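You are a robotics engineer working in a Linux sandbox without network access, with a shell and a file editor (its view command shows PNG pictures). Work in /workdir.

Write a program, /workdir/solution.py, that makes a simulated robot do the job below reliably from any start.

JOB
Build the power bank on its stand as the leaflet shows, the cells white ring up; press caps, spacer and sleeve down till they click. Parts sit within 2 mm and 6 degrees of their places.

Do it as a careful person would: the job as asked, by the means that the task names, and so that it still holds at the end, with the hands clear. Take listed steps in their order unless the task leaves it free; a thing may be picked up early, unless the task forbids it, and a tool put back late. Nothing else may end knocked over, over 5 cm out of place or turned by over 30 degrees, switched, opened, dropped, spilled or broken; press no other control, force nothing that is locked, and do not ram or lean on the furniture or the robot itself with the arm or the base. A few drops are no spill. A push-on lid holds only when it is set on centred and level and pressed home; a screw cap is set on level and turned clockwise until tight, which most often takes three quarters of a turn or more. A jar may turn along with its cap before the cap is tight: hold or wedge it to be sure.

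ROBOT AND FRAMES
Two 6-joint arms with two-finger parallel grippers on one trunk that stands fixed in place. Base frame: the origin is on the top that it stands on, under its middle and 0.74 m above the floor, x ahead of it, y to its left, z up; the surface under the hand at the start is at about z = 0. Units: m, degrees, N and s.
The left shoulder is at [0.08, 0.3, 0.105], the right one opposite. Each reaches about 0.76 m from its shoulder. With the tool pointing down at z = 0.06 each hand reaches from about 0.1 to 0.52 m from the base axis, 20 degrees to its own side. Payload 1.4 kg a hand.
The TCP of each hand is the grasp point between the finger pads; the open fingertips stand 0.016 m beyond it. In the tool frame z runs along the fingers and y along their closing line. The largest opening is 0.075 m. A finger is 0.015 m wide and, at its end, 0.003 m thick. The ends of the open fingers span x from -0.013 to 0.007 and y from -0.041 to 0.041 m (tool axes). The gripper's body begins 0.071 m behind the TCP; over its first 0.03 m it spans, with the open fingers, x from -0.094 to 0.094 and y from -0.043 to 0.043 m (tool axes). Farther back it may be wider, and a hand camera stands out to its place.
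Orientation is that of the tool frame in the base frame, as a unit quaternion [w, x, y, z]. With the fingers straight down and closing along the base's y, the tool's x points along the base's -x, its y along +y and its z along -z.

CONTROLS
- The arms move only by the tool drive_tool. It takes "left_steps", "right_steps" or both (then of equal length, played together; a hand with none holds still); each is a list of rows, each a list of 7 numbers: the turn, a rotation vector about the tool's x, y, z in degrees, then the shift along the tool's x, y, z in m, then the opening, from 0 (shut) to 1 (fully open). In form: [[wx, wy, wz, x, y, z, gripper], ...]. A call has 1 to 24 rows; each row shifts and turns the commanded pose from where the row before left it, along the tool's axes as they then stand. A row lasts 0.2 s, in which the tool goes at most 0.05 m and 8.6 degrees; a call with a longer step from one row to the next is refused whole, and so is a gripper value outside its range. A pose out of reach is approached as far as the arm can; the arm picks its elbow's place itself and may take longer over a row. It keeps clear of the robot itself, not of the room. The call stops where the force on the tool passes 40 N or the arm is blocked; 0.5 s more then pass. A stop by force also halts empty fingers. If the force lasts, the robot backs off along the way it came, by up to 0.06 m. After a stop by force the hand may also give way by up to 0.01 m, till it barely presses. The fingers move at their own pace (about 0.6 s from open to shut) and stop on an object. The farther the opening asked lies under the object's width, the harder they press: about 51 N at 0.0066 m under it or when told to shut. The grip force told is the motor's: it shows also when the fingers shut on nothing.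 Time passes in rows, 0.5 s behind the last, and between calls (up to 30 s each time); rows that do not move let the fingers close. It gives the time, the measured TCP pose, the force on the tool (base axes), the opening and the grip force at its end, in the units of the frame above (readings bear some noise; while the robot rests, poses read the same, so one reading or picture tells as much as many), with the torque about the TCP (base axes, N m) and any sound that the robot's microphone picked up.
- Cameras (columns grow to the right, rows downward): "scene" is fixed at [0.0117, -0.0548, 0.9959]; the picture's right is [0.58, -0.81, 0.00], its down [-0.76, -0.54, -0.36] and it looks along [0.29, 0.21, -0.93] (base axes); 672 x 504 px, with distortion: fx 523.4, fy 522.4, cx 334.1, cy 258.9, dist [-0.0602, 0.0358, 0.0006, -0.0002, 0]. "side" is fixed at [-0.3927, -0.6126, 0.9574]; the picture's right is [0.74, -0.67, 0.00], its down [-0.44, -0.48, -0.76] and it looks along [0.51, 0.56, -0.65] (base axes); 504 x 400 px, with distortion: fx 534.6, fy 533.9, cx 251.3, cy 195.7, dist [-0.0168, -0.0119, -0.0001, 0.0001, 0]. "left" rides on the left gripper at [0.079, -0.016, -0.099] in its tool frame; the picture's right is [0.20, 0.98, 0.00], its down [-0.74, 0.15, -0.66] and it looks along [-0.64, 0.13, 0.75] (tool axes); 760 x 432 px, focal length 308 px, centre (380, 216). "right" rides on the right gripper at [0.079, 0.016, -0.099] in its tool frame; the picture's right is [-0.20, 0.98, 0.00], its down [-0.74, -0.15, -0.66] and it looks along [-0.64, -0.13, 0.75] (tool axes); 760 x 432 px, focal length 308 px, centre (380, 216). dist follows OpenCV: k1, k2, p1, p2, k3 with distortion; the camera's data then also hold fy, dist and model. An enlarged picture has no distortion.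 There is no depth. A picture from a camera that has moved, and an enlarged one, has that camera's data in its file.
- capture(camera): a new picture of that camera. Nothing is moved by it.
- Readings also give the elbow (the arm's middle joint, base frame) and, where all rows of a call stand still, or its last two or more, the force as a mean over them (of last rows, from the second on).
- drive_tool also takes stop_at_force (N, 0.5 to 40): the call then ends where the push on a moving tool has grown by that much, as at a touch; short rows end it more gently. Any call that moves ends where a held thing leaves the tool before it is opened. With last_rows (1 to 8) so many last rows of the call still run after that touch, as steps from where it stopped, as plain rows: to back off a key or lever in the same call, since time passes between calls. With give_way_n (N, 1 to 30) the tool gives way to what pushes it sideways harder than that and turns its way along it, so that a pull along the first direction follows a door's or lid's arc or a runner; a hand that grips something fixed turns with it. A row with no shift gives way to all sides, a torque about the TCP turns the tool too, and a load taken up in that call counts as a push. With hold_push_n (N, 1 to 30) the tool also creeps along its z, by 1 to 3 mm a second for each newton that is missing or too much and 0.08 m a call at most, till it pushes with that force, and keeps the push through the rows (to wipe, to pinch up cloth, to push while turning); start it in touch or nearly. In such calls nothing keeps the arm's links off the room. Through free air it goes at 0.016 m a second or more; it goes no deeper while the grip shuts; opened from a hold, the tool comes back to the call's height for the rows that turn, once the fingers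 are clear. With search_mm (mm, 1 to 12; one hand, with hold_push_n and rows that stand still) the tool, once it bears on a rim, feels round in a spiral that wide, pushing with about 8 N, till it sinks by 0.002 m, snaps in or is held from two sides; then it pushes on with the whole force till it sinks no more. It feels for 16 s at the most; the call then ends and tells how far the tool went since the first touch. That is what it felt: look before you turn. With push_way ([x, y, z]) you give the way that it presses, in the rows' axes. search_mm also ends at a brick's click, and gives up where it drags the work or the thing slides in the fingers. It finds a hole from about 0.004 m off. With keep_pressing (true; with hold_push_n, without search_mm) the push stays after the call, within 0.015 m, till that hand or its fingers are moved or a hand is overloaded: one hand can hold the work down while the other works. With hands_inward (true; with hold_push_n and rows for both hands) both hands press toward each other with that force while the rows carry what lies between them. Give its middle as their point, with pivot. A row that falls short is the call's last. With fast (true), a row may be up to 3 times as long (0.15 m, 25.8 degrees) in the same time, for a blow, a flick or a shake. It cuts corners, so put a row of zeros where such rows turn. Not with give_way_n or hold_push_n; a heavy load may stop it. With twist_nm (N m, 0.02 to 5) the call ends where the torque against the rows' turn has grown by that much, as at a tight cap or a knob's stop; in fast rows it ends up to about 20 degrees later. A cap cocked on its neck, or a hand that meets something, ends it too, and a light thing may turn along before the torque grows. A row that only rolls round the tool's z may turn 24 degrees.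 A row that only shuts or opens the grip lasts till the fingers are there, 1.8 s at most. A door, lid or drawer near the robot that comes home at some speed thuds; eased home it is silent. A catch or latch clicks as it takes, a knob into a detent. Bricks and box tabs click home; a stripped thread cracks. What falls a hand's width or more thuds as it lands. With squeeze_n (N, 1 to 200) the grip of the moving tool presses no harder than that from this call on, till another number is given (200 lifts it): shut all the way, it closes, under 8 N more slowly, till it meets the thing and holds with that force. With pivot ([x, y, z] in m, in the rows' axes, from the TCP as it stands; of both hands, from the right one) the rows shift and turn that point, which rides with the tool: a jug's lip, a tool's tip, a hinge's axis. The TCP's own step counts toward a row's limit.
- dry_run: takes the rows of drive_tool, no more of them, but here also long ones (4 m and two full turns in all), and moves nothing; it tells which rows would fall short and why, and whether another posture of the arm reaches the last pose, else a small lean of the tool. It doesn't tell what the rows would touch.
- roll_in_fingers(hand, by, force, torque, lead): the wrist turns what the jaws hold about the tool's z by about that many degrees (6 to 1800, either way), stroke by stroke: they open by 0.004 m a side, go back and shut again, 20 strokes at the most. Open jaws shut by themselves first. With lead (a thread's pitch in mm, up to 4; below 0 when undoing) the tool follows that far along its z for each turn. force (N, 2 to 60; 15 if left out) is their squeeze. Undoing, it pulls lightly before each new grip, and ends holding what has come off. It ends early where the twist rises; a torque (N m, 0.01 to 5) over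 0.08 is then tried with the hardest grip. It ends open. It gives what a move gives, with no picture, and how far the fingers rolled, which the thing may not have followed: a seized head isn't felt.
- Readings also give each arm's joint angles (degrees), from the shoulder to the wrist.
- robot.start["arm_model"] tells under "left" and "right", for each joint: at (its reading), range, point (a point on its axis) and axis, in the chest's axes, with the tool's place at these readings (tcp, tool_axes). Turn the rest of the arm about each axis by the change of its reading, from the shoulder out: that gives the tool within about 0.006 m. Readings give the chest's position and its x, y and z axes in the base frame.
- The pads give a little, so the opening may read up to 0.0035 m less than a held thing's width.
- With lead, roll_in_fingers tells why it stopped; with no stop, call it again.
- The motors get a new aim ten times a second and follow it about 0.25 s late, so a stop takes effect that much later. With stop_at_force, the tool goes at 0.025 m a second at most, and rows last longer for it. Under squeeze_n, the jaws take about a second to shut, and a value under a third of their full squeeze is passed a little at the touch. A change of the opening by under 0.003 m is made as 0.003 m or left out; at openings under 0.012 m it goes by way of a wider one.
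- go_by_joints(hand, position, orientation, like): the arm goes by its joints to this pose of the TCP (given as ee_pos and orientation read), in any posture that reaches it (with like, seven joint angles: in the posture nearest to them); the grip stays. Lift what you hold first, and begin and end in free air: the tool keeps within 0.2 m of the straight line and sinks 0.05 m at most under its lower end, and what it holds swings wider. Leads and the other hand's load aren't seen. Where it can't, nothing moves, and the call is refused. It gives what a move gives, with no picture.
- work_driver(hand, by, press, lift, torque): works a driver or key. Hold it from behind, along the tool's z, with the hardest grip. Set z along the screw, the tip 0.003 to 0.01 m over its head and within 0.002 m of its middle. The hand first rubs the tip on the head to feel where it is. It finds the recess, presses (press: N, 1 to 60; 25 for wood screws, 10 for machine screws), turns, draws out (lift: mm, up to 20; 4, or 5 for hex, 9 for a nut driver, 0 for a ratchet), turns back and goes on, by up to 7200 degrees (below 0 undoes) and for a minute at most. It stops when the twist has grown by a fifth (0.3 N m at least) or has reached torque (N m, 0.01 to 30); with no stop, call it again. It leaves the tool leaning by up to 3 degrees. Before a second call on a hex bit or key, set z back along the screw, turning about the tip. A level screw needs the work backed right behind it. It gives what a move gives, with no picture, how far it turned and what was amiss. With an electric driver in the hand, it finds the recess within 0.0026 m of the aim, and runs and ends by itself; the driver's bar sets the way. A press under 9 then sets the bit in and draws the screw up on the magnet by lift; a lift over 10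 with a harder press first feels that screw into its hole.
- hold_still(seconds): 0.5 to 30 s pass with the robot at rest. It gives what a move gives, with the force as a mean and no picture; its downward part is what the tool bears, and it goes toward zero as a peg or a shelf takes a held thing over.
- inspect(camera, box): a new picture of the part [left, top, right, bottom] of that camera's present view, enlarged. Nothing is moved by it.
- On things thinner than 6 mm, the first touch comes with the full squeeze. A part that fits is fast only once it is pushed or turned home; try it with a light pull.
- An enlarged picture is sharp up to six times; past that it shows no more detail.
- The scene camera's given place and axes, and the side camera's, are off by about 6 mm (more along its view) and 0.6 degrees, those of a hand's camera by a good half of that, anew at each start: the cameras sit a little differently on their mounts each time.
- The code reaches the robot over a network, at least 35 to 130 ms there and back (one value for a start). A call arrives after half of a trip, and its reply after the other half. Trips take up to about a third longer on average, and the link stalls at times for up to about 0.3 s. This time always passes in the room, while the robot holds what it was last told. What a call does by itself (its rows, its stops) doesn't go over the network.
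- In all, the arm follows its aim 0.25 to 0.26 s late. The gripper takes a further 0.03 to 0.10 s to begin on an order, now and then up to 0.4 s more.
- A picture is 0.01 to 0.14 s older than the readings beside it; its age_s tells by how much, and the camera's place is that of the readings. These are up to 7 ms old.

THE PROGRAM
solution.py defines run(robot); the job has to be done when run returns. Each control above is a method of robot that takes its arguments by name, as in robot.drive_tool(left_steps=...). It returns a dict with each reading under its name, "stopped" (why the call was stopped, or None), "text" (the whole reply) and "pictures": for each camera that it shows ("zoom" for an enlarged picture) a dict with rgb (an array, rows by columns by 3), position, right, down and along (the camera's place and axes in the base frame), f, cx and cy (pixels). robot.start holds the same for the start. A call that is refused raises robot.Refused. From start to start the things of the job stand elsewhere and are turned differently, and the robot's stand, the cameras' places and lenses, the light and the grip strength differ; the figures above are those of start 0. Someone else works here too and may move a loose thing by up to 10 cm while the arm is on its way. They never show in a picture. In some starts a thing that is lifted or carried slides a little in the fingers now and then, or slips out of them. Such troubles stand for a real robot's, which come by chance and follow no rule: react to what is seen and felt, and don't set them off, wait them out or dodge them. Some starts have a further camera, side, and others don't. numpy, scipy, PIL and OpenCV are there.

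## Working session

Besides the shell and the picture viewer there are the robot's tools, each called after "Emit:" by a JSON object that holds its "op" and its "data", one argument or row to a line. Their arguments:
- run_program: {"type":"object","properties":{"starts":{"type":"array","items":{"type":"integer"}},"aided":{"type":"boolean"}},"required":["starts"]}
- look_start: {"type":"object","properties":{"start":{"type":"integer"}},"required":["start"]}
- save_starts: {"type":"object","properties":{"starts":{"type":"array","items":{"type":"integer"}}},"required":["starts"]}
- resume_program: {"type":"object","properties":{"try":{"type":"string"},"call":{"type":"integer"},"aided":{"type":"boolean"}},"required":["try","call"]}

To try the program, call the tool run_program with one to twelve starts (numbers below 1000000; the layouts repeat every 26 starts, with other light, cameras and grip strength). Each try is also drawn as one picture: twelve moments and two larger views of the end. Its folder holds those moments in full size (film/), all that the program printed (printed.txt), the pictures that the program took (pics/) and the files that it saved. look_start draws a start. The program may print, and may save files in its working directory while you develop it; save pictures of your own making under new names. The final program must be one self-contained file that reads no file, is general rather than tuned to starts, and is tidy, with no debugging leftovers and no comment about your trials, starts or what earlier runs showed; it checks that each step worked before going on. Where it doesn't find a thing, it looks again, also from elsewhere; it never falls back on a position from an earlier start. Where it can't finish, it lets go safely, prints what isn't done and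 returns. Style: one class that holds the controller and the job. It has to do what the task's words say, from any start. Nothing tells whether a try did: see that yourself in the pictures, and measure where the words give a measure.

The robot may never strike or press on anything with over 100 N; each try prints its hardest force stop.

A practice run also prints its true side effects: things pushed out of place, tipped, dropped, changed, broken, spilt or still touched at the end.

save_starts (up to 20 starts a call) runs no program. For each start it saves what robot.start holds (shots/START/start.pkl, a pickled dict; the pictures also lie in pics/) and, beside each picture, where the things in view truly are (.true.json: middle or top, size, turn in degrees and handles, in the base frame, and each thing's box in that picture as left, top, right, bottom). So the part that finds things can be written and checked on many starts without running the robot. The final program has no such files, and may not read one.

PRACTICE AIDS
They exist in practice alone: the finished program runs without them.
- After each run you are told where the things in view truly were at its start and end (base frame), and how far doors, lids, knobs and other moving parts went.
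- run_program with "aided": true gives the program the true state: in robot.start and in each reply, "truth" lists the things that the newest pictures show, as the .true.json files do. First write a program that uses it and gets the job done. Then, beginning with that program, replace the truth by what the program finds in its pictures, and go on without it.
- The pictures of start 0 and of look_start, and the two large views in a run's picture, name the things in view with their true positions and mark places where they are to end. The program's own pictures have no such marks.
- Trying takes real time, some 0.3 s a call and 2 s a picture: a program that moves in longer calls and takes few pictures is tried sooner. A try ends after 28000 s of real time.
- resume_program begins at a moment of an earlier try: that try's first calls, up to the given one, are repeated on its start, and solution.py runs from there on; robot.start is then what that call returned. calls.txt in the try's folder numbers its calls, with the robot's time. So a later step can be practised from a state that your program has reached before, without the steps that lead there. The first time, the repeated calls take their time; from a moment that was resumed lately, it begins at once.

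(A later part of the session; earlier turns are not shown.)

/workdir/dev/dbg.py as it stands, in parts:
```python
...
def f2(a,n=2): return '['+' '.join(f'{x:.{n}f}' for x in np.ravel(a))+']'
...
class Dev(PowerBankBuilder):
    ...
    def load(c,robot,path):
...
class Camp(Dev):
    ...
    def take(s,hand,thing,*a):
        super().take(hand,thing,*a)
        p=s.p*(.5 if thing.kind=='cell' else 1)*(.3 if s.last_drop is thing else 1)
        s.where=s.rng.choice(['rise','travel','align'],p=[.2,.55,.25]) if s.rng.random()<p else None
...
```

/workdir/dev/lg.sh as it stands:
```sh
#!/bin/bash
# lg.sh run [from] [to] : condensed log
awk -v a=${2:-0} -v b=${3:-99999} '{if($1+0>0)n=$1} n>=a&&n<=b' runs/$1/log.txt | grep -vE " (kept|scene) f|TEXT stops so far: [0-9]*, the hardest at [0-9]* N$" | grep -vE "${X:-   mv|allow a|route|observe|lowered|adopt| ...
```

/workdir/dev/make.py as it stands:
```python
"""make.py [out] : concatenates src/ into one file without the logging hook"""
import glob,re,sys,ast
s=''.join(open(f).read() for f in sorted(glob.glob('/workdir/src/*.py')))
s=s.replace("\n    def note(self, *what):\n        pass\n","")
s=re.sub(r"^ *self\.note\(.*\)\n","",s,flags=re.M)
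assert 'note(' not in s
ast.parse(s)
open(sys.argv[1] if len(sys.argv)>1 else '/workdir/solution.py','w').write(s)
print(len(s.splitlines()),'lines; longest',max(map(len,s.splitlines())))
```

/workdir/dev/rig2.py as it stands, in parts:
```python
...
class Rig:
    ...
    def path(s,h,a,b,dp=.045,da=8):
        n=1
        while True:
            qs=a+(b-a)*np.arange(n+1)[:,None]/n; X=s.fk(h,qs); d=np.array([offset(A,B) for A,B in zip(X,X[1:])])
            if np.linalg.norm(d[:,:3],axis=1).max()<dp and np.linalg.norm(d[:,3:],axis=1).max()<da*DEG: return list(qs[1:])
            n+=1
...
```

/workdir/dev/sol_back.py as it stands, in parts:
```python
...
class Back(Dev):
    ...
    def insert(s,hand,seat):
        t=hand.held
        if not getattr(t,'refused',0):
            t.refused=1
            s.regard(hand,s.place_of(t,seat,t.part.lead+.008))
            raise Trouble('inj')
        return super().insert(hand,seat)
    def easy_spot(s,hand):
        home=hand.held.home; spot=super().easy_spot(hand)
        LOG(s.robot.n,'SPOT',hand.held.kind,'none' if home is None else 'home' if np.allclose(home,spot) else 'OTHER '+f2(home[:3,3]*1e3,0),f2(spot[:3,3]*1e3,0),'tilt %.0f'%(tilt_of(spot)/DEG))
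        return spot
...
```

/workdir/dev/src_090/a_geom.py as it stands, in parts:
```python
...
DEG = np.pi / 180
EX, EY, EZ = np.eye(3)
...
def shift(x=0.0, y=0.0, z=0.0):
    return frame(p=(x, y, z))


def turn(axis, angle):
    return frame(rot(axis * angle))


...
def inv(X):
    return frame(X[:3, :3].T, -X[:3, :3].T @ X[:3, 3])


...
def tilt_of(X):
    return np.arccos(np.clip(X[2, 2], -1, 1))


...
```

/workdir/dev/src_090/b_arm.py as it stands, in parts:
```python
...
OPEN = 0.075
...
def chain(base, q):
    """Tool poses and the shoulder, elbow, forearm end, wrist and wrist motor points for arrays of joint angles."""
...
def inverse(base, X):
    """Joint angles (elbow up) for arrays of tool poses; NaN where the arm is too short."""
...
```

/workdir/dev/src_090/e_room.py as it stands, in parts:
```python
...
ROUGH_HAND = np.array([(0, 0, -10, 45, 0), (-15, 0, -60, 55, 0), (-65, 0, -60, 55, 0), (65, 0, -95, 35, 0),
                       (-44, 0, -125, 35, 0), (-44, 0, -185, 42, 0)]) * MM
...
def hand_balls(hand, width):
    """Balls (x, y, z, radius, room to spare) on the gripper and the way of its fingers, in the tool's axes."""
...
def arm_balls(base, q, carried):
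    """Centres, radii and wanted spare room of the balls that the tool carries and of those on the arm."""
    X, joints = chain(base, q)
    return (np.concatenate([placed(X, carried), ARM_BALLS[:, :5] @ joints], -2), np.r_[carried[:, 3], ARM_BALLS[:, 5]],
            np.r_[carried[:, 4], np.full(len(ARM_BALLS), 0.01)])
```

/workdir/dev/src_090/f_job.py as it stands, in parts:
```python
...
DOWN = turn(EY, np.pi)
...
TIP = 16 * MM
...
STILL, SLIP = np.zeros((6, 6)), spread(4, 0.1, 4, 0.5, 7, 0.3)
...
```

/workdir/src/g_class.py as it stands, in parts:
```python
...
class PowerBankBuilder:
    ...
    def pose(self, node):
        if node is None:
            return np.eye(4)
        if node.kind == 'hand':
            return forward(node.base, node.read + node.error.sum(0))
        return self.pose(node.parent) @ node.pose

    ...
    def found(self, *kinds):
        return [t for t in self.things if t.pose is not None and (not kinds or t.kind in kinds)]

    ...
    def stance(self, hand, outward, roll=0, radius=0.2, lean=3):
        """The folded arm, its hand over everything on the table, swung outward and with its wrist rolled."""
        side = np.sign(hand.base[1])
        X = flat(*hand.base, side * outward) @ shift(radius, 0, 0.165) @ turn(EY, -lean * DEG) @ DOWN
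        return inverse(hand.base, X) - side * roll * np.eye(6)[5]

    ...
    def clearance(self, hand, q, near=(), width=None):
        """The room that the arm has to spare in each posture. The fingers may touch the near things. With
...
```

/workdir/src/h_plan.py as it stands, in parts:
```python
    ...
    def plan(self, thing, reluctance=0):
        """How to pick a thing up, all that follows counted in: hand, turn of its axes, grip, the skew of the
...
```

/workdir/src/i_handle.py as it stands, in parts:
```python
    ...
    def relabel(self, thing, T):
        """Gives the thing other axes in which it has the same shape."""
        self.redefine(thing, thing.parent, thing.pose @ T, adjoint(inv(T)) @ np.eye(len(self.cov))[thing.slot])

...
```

```bash
cd /workdir && cp dev/cand_090.py solution.py; for r in runs/098_*; do echo $r; grep SPOT $r/log.txt | cut -c1-90 | awk '{printf "%s; ", $0} END{print ""}'; done
```

```text
runs/098_start273
48 SPOT foot cap home [228 538 13] tilt 0; 113 SPOT plate home [283 539 14] tilt 0; 166 SPOT spacer home [404 315 -0] tilt 0; 228 SPOT cell home [136 126 0] tilt 0; 289 SPOT cell home [233 84 0] tilt 0; 338 SPOT cell home [294 92 0] tilt 0; 392 SPOT cell home [411 169 0] tilt 0; 446 SPOT cell home [462 351 -0] tilt 0; 496 SPOT bridge home [57 493 3] tilt 0; 561 SPOT board home [396 543 13] tilt 0; 661 SPOT sleeve home [143 553 -0] tilt 0; 720 SPOT top cap home [182 244 0] tilt 0; 798 SPOT dust cap home [162 163 0] tilt 0; 831 SPOT dust cap home [462 144 -0] tilt 0; 942 SPOT dust cap home [462 146 -0] tilt 0; 
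runs/098_start278
48 SPOT foot cap home [131 486 14] tilt 0; 123 SPOT plate home [185 475 13] tilt 0; 203 SPOT spacer home [141 71 0] tilt 0; 261 SPOT cell home [230 133 0] tilt 0; 292 SPOT cell home [223 91 0] tilt 0; 391 SPOT cell home [216 -27 1] tilt 1; 440 SPOT cell home [429 392 -0] tilt 0; 492 SPOT cell home [465 241 -0] tilt 0; 555 SPOT bridge home [273 560 7] tilt 2; 611 SPOT board home [296 454 13] tilt 0; 719 SPOT sleeve home [169 -49 0] tilt 0; 789 SPOT top cap home [281 20 -0] tilt 0; 858 SPOT dust cap home [202 15 0] tilt 0; 931 SPOT dust cap home [395 -95 -0] tilt 0; 
runs/098_start279
149 SPOT foot cap home [108 692 13] tilt 0; 245 SPOT plate none [140 70 0] tilt 0; 410 SPOT spacer home [409 453 -0] tilt 0; 517 SPOT cell home [324 148 0] tilt 0; 575 SPOT cell home [161 169 0] tilt 0; 632 SPOT cell home [365 513 -0] tilt 0; 682 SPOT cell home [193 319 0] tilt 0; 775 SPOT cell none [350 460 0] tilt 0; 889 SPOT board home [274 715 13] tilt 0; 1095 SPOT sleeve home [393 269 -1] tilt 0; 1159 SPOT top cap home [115 547 0] tilt 0; 1224 SPOT dust cap home [201 261 -0] tilt 0; 1268 SPOT dust cap home [428 189 -0] tilt 0; 
runs/098_start283
52 SPOT foot cap home [200 337 13] tilt 0; 192 SPOT plate home [255 345 13] tilt 0; 247 SPOT spacer home [469 196 -0] tilt 0; 306 SPOT cell home [134 -87 1] tilt 0; 360 SPOT cell home [231 -62 0] tilt 0; 417 SPOT cell home [136 -134 1] tilt 0; 503 SPOT cell home [259 8 0] tilt 0; 806 SPOT bridge home [108 166 2] tilt 0; 897 SPOT board home [368 353 13] tilt 0; 948 SPOT sleeve home [418 -40 -0] tilt 0; 1093 SPOT dust cap home [426 90 -0] tilt 0; 1139 SPOT dust cap home [409 219 0] tilt 0; 
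```

```bash
cd /workdir && export OMP_NUM_THREADS=1 && cat > /tmp/p.py <<'E'
import sys; sys.path.insert(0,'/workdir/dev')
from dbg import *
for piv in (0,15,30,45):
    b=Dev.load(None,'/workdir/runs/091_start283/state_survey.pkl')
    c=min(b.found('cell'),key=lambda t:np.linalg.norm(b.pose(t)[:2,3]-[.141,-.131]))
    leg=b.plan(c); h=leg.hand; b.relabel(c,leg.turn); c.home=b.pose(c); home=c.home
    X=shift(z=TIP-.004)@turn(EY,piv*DEG)@shift(z=.004-TIP)@inv(leg.grip)
    b.take(h,c,X,STILL); b.reading[h.name+'_width']=.017
    s=b.easy_spot(h); T=s@inv(X)
    print(piv,h.name,f2(home[:3,3]*1e3,0),'->',f2(s[:3,3]*1e3,0),'tilt',round(tilt_of(s)/DEG),'tool tilt',round(tilt_of(T@DOWN)/DEG),'q',f2(inverse(h.base,T)/DEG,0))
E
cd /tmp && python3 p.py; cd /workdir; grep -n "TROUBLE" runs/098_start283/log.txt | grep -v inj; X="allow a|observe|lowered|adopt|fingers" W=200 bash dev/lg.sh 098_start283 575 680 | grep -v "   mv" | head -60
```

```text
0 left [137 -134 0] -> [137 -134 0] tilt 0 tool tilt 0 q [-74 37 -21 74 -0 -99]
15 left [137 -134 0] -> [200 130 0] tilt 0 tool tilt 15 q [-51 -13 39 55 12 -50]
30 left [137 -134 0] -> [200 130 0] tilt 0 tool tilt 30 q [-62 -21 46 50 26 -59]
45 left [137 -134 0] -> [200 130 0] tilt 0 tool tilt 45 q [-75 -24 52 47 43 -69]
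203:94 TROUBLE the left arm was stopped: stopped in row 10 (left hand): the held thing left the tool; the commanded pose is now the measured one
1139:580 TROUBLE the left arm was stopped: stopped in row 5 (left hand): the held thing left the tool; the commanded pose is now the measured one
1226:618 TROUBLE the right arm would meet the robot
1330:671 TROUBLE the left arm was stopped: out of reach
1671:835 TROUBLE the left arm was stopped: stopped in row 1 (left hand): the held thing left the tool; the commanded pose is now the measured one
2019:1016 TROUBLE the left arm was stopped: stopped in row 13 (left hand): the held thing left the tool; the commanded pose is now the measured one
578 width cell 17.40
579 route left 0.0 [-56 22 -28 -25 16 -15 -25 17 -9]
579 route left 0.0 [-56 29 -14 -41 -5 15 -41 -5 15]
579 regard 0.00 0.00 28.30
579 route left 0.0 [-56 22 -28 -25 16 -15 -25 17 -9]
   TEXT stopped in row 5 (left hand): the held thing left the tool; the commanded pose is now the measured one
580 LOST cell [261 -0 145]
580 TROUBLE the left arm was stopped: stopped in row 5 (left hand): the held thing left the tool; the commanded pose is now the measured one
581 route left 0.0 [-55 23 -26 30 -8 13 30 -8 13]
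594 stand 1.10 [0.00 0.00 0.00 0.00 0.00 0.00]
594 rough cell [261 -0 32]
594 route right 0.0 [-60 -10 14 57 7 5 57 7 5]
597 route right 0.0 [57 7 5 50 15 -5 50 15 -5]
600 identify cell 165:0/0 14:0/0 162:0/20 17:0/7 153:0/0 26:0/0 0r:0/0 90r:0/0 90r:0/0 90:0/0 90:0/0 90:0/0 90:0/0
600 IDENT False
   TRUTH cell [321 107 55] z [0.022, 0.087] yaw -29.0 tilt 0 | est [341 -65 32] yaw 171 tilt 165
600 rough cell [97 -192 11]
600 route right 0.0 [49 15 -4 -60 -8 13 -60 -8 13]
602 route left 0.0 [30 -8 13 -75 35 -24 -75 35 -24]
606 route left 0.0 [-75 35 -24 -82 19 -0 -82 19 -0]
609 identify cell 94:345/86 85:314/87 91:0/0 88:0/0 77:0/0 102:0/0 0r:0/9 90r:281/85 90r:262/87 89:248/81 90:346/87 90:346/87 89:238/80
609 ends -1.0 0
609 IDENT True
   TRUTH cell [100 -189 9] z [-0.002, 0.02] yaw -141.0 tilt 90 | est [95 -191 14] yaw 32 tilt 90
609 misfit cell [-320.1 278.1 -8.2 109.3 28.6 -109.0] F []
609 misfit cell [320.1 -278.1 -8.2 -23.0 87.8 25.7] F []
609 PLAN cell [75 -166 14] tilt 90 right w18 skew [0 0] tip [6 0 9] lean -0 roll -0 cost 227.6 aside
609 route left 0.0 [-82 20 -0 30 -8 13 30 -8 13]
611 route right 0.0 [-59 -21 -1 92 -24 43 92 -24 43]
   TEXT every row is in reach
   TEXT right hand would fall short: row 2, 3, 4, 5 (row 2: the arm would meet the robot's body; short by 0.006 m and 0.0 degrees; no clear posture reaches the last pose from here)
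   TEXT every row is in reach
618 TROUBLE the right arm would meet the robot
618 route right 0.0 [91 -25 44 -60 -20 -1 -60 -8 13]
   TEXT every row is in reach
633 stand 1.08 [0.00 0.00 0.00 0.00 0.00 0.00]
633 misfit cell [-319.6 276.1 -11.8 109.8 30.4 -109.6] F []
633 misfit cell [319.6 -276.1 -11.8 -24.3 87.7 24.5] F []
633 PLAN cell [77 -165 11] tilt 90 right w18 skew [0 0] tip [6 0 9] lean 0 roll -0 cost 295.0 aside
633 WAYOUT cell 102.42 right [42 -42 0]
633 route right 0.0 [-60 -8 12 74 12 31 74 12 31]
   TEXT every row is in reach
   TEXT every row is in reach
   TEXT every row is in reach
   TEXT every row is in reach
   TEXT every row is in reach
645 raked [-5.44 10.90 -3.66 -4.24 -0.80 1.55] 5.80
   TEXT every row is in reach
647 LOST cell [139 -234 12]
647 route right 0.0 [59 7 36 -60 -8 13 -60 -8 13]
   TEXT every row is in reach
662 stand 1.11 [0.00 0.00 0.00 0.00 0.00 0.00]
662 rough cell [133 -217 11]
662 route left 0.0 [31 -9 13 -83 24 -7 -83 24 -7]
666 route left 0.0 [-83 24 -7 -72 46 -44 -72 46 -44]
669 identify cell 85:238/84 94:414/96 93:384/96 86:346/96 85:344/96 94:199/79 0r:0/14 90r:316/95 90r:365/96 90:378/96 89:334/97 90:383/96 89:338/97
669 ends -1.0 0
669 IDENT True
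   TRUTH cell [135 -214 9] z [-0.003, 0.021] yaw -141.0 tilt 90 | est [134 -218 9] yaw -142 tilt 89
669 PLAN cell [114 -193 9] tilt 89 right w18 skew [0 0] tip [5 0 53] lean -29 roll -0 cost 70.3 aside
```

```bash
cd /workdir && sed -n 1322,1345p runs/098_start283/log.txt | cut -c1-260; grep -l "other arm" runs/*/log.txt | wc -l; grep -h "other arm" runs/*/log.txt | cut -c1-200 | sort | uniq -c | sort -rn | head; ls runs/*/log.txt | wc -l
```

```text
669 observe cell scene f1321 OK m0.88 s0.73 [-0.0 0.1 0.1 0.0 -0.1 -0.0]
669 observe cell scene f1321 OK m0.91 s0.73 [0.0 0.1 0.1 0.1 -0.1 -0.0]
669 observe cell scene f1321 OK m0.94 s0.73 [0.1 0.1 0.0 0.0 0.0 0.0]
669 PLAN cell [114 -193 9] tilt 89 right w18 skew [0 0] tip [5 0 53] lean -29 roll -0 cost 70.3 aside
669 WAYOUT cell 12.99 left [26 97 0]
669 route left 0.0 [-72 46 -44 -75 51 -45 -75 50 -37]
   TEXT left hand out of reach, approached as far as the arm can: row 21 (row 21: the arm would meet the other arm; short by 0.004 m and 5.0 degrees)
671    mv l 29 t984 d [-3.6 3.9 7.2 -19.1 16.0 -127.9] miss [3.19 -0.91 -6.70 16.94 -15.63 126.68] F [1.7 -4.7 1.2]
671 TROUBLE the left arm was stopped: out of reach
672 route left 0.0 [-72 49 -44 30 -8 13 30 -8 13]
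674    mv l 36 t993 d [102.2 -57.3 56.3 10.6 26.7 -64.4] miss [-0.10 -0.32 0.06 0.26 0.00 0.00] F [1.7 0.3 1.8]
686 observe stand scene f1321 OK m0.97 s0.77 [-0.2 0.3 0.5 -0.1 -0.1 0.0]
686 stand 1.12 [0.00 0.00 0.00 0.00 0.00 0.00]
686 observe stand scene f1321 OK m0.97 s0.77 [-0.2 0.3 0.5 -0.1 -0.1 0.0]
686 observe sleeve scene f1321 OK m0.97 s1.00 [0.1 -0.1 -0.2 0.0 -0.0 -0.0]
686 observe top cap scene f1321 OK m1.00 s1.00 [0.1 0.0 -0.0 0.0 -0.0 0.0]
686 observe bridge scene f1321 OK m1.00 s1.00 [0.0 0.0 0.0 0.0 -0.0 0.0]
686 observe board scene f1321 OK m0.91 s1.00 [-0.0 -0.0 0.0 -0.0 -0.0 0.0]
686 observe holder scene f1321 OK m0.79 s1.00 [-0.2 -0.3 0.7 0.1 0.0 0.1]
686 observe holder scene f1321 OK m0.89 s1.00 [-0.3 -0.6 0.5 0.0 0.0 0.1]
686 observe dust cap scene f1321 OK m1.00 s1.00 [-0.0 -0.0 -0.0 0.0 -0.0 -0.0]
686 observe dust cap scene f1321 OK m1.00 s1.00 [-0.0 -0.0 -0.0 0.0 -0.0 -0.0]
686 observe cell scene f1321 OK m0.85 s1.00 [-0.4 -0.6 -0.6 -0.5 0.2 1.7]
686 observe cell scene f1321 OK m0.89 s1.00 [-0.6 -0.7 -2.7 -0.7 0.2 -4.4]
9
      1    TEXT stopped in row 1 (right hand): the arm was blocked (hand on the other arm); the commanded pose is now the measured one
      1    TEXT right hand would fall short: row 6, 7 (row 6: the arm would meet the other arm; short by 0.006 m and 0.0 degrees; no clear posture reaches the last pose from here; it does with the tool turned
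      1    TEXT right hand would fall short: row 6, 7 (row 6: the arm would meet the other arm; short by 0.004 m and 0.0 degrees; no clear posture reaches the last pose from here; it does with the tool turned
      1    TEXT right hand would fall short: row 5, 6 (row 5: the arm would meet the other arm; short by 0.004 m and 0.0 degrees; no clear posture reaches the last pose from here; it does with the tool turned
      1    TEXT right hand would fall short: row 14 (row 14: the arm would meet the other arm; short by 0.007 m and 1.0 degrees; no clear posture reaches the last pose from here)
      1    TEXT right hand out of reach, approached as far as the arm can: row 8 (row 8: the arm would meet the other arm; short by 0.006 m and 0.0 degrees)
      1    TEXT right hand out of reach, approached as far as the arm can: row 19 (row 19: the arm would meet the other arm; short by 0.008 m and 0.0 degrees)
      1    TEXT right hand out of reach, approached as far as the arm can: row 17 (row 17: the arm would meet the other arm; short by 0.027 m and 0.0 degrees)
      1    TEXT right hand out of reach, approached as far as the arm can: row 16 (row 16: the arm would meet the other arm; short by 0.01 m and 0.0 degrees)
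      1    TEXT right hand out of reach, approached as far as the arm can: row 12 (row 12: the arm would meet the other arm; short by 0.011 m and 2.0 degrees)
244
```

```bash
cd /workdir && export OMP_NUM_THREADS=1 && cat > /tmp/p.py <<'E'
import sys; sys.path.insert(0,'/workdir/dev')
from dbg import *
b=Dev.load(None,'/workdir/runs/091_start283/state_survey.pkl')
L,R=b.hands
def seg(p,a,c):
    t=np.clip((p-a)@(c-a)/np.sum((c-a)**2),0,1); return np.linalg.norm(p-a-t[:,None]*(c-a),axis=1),t
for q in ((-86.5,38.8,-62,83.8,34.3,-58),(-88.3,39.7,-56.6,87.1,47.9,-67.6)):
    q=np.array(q)*DEG
    for out in (60,30,15,0):
        R.read=b.stance(R,out*DEG); R.error[:]=0; L.error[:]=0
        J=chain(R.base,R.read)[1]
        balls=hand_balls(L,OPEN); c,r,sp=arm_balls(L.base,q,balls)
        d,t=seg(c,J[0],J[1]); k=(d-r).argmin()
        d2,t2=seg(c,J[1],J[2]); k2=(d2-r).argmin()
        g=min((np.linalg.norm(c-cc,axis=1)-rr-r).min() for cc,rr,_ in zip(*arm_balls(R.base,R.read,ROUGH_HAND)))
        print(out,'upper %.0f t %.2f ball %s'%((d-r)[k]*1e3,t[k],f2(balls[k,:4]*1e3,0) if k<len(balls) else k-len(balls)),'fore %.0f'%((d2-r)[k2]*1e3),'balls gap %.0f'%(g*1e3),'clear %.0f'%(b.clearance(L,q)*1e3))
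E
cd /tmp && python3 p.py; cd /workdir; grep -l "other arm" runs/*/log.txt
```

```text
60 upper 88 t 0.77 ball [-8 -52 -50 14] fore 89 balls gap 39 clear -11
30 upper 92 t 0.74 ball [-8 -52 -50 14] fore 96 balls gap 46 clear -11
15 upper 94 t 0.72 ball [-8 -52 -50 14] fore 96 balls gap 50 clear -11
0 upper 95 t 0.71 ball [-8 -52 -50 14] fore 76 balls gap 37 clear -11
60 upper 63 t 1.00 ball 6 fore 63 balls gap 13 clear -21
30 upper 71 t 1.00 ball 6 fore 71 balls gap 21 clear -21
15 upper 75 t 1.00 ball 6 fore 75 balls gap 25 clear -21
0 upper 80 t 1.00 ball 6 fore 75 balls gap 30 clear -21
runs/036_start9/log.txt
runs/053_start72/log.txt
runs/055_start95/log.txt
runs/056_start126/log.txt
runs/057_start107/log.txt
runs/058_start107/log.txt
runs/060_start150/log.txt
runs/075_start171/log.txt
runs/098_start283/log.txt
```

```bash
cd /workdir && python3 dev/make.py && cp solution.py dev/cand_099.py && rm -rf dev/src_099 && cp -r src dev/src_099 && diff dev/cand_090.py solution.py
```

```text
2796 lines; longest 120
1845c1845
<         best = stances[np.minimum(self.clearance(hand, stances, width=OPEN), 0.03).argmax()]
---
>         best = stances[np.minimum(self.clearance(hand, stances, width=OPEN), 0.03).round(4).argmax()]
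2062c2062,2063
<         """Where to lay the held thing down whichever way up the hand can, though upright is best."""
---
>         """Where to lay the held thing down whichever way up the hand can, though upright is best. The place that
>         it came from is better still, but is tried only once."""
2066a2068,2069
>         if thing.home is not None:
>             spots, tight, thing.home = np.vstack([spots, [thing.home]]), np.r_[tight, -20], None
2731c2734
<                 self.put_down(hand, self.easy_spot(hand) if hand.held.home is None else hand.held.home)
---
>                 self.put_down(hand, self.easy_spot(hand))
```

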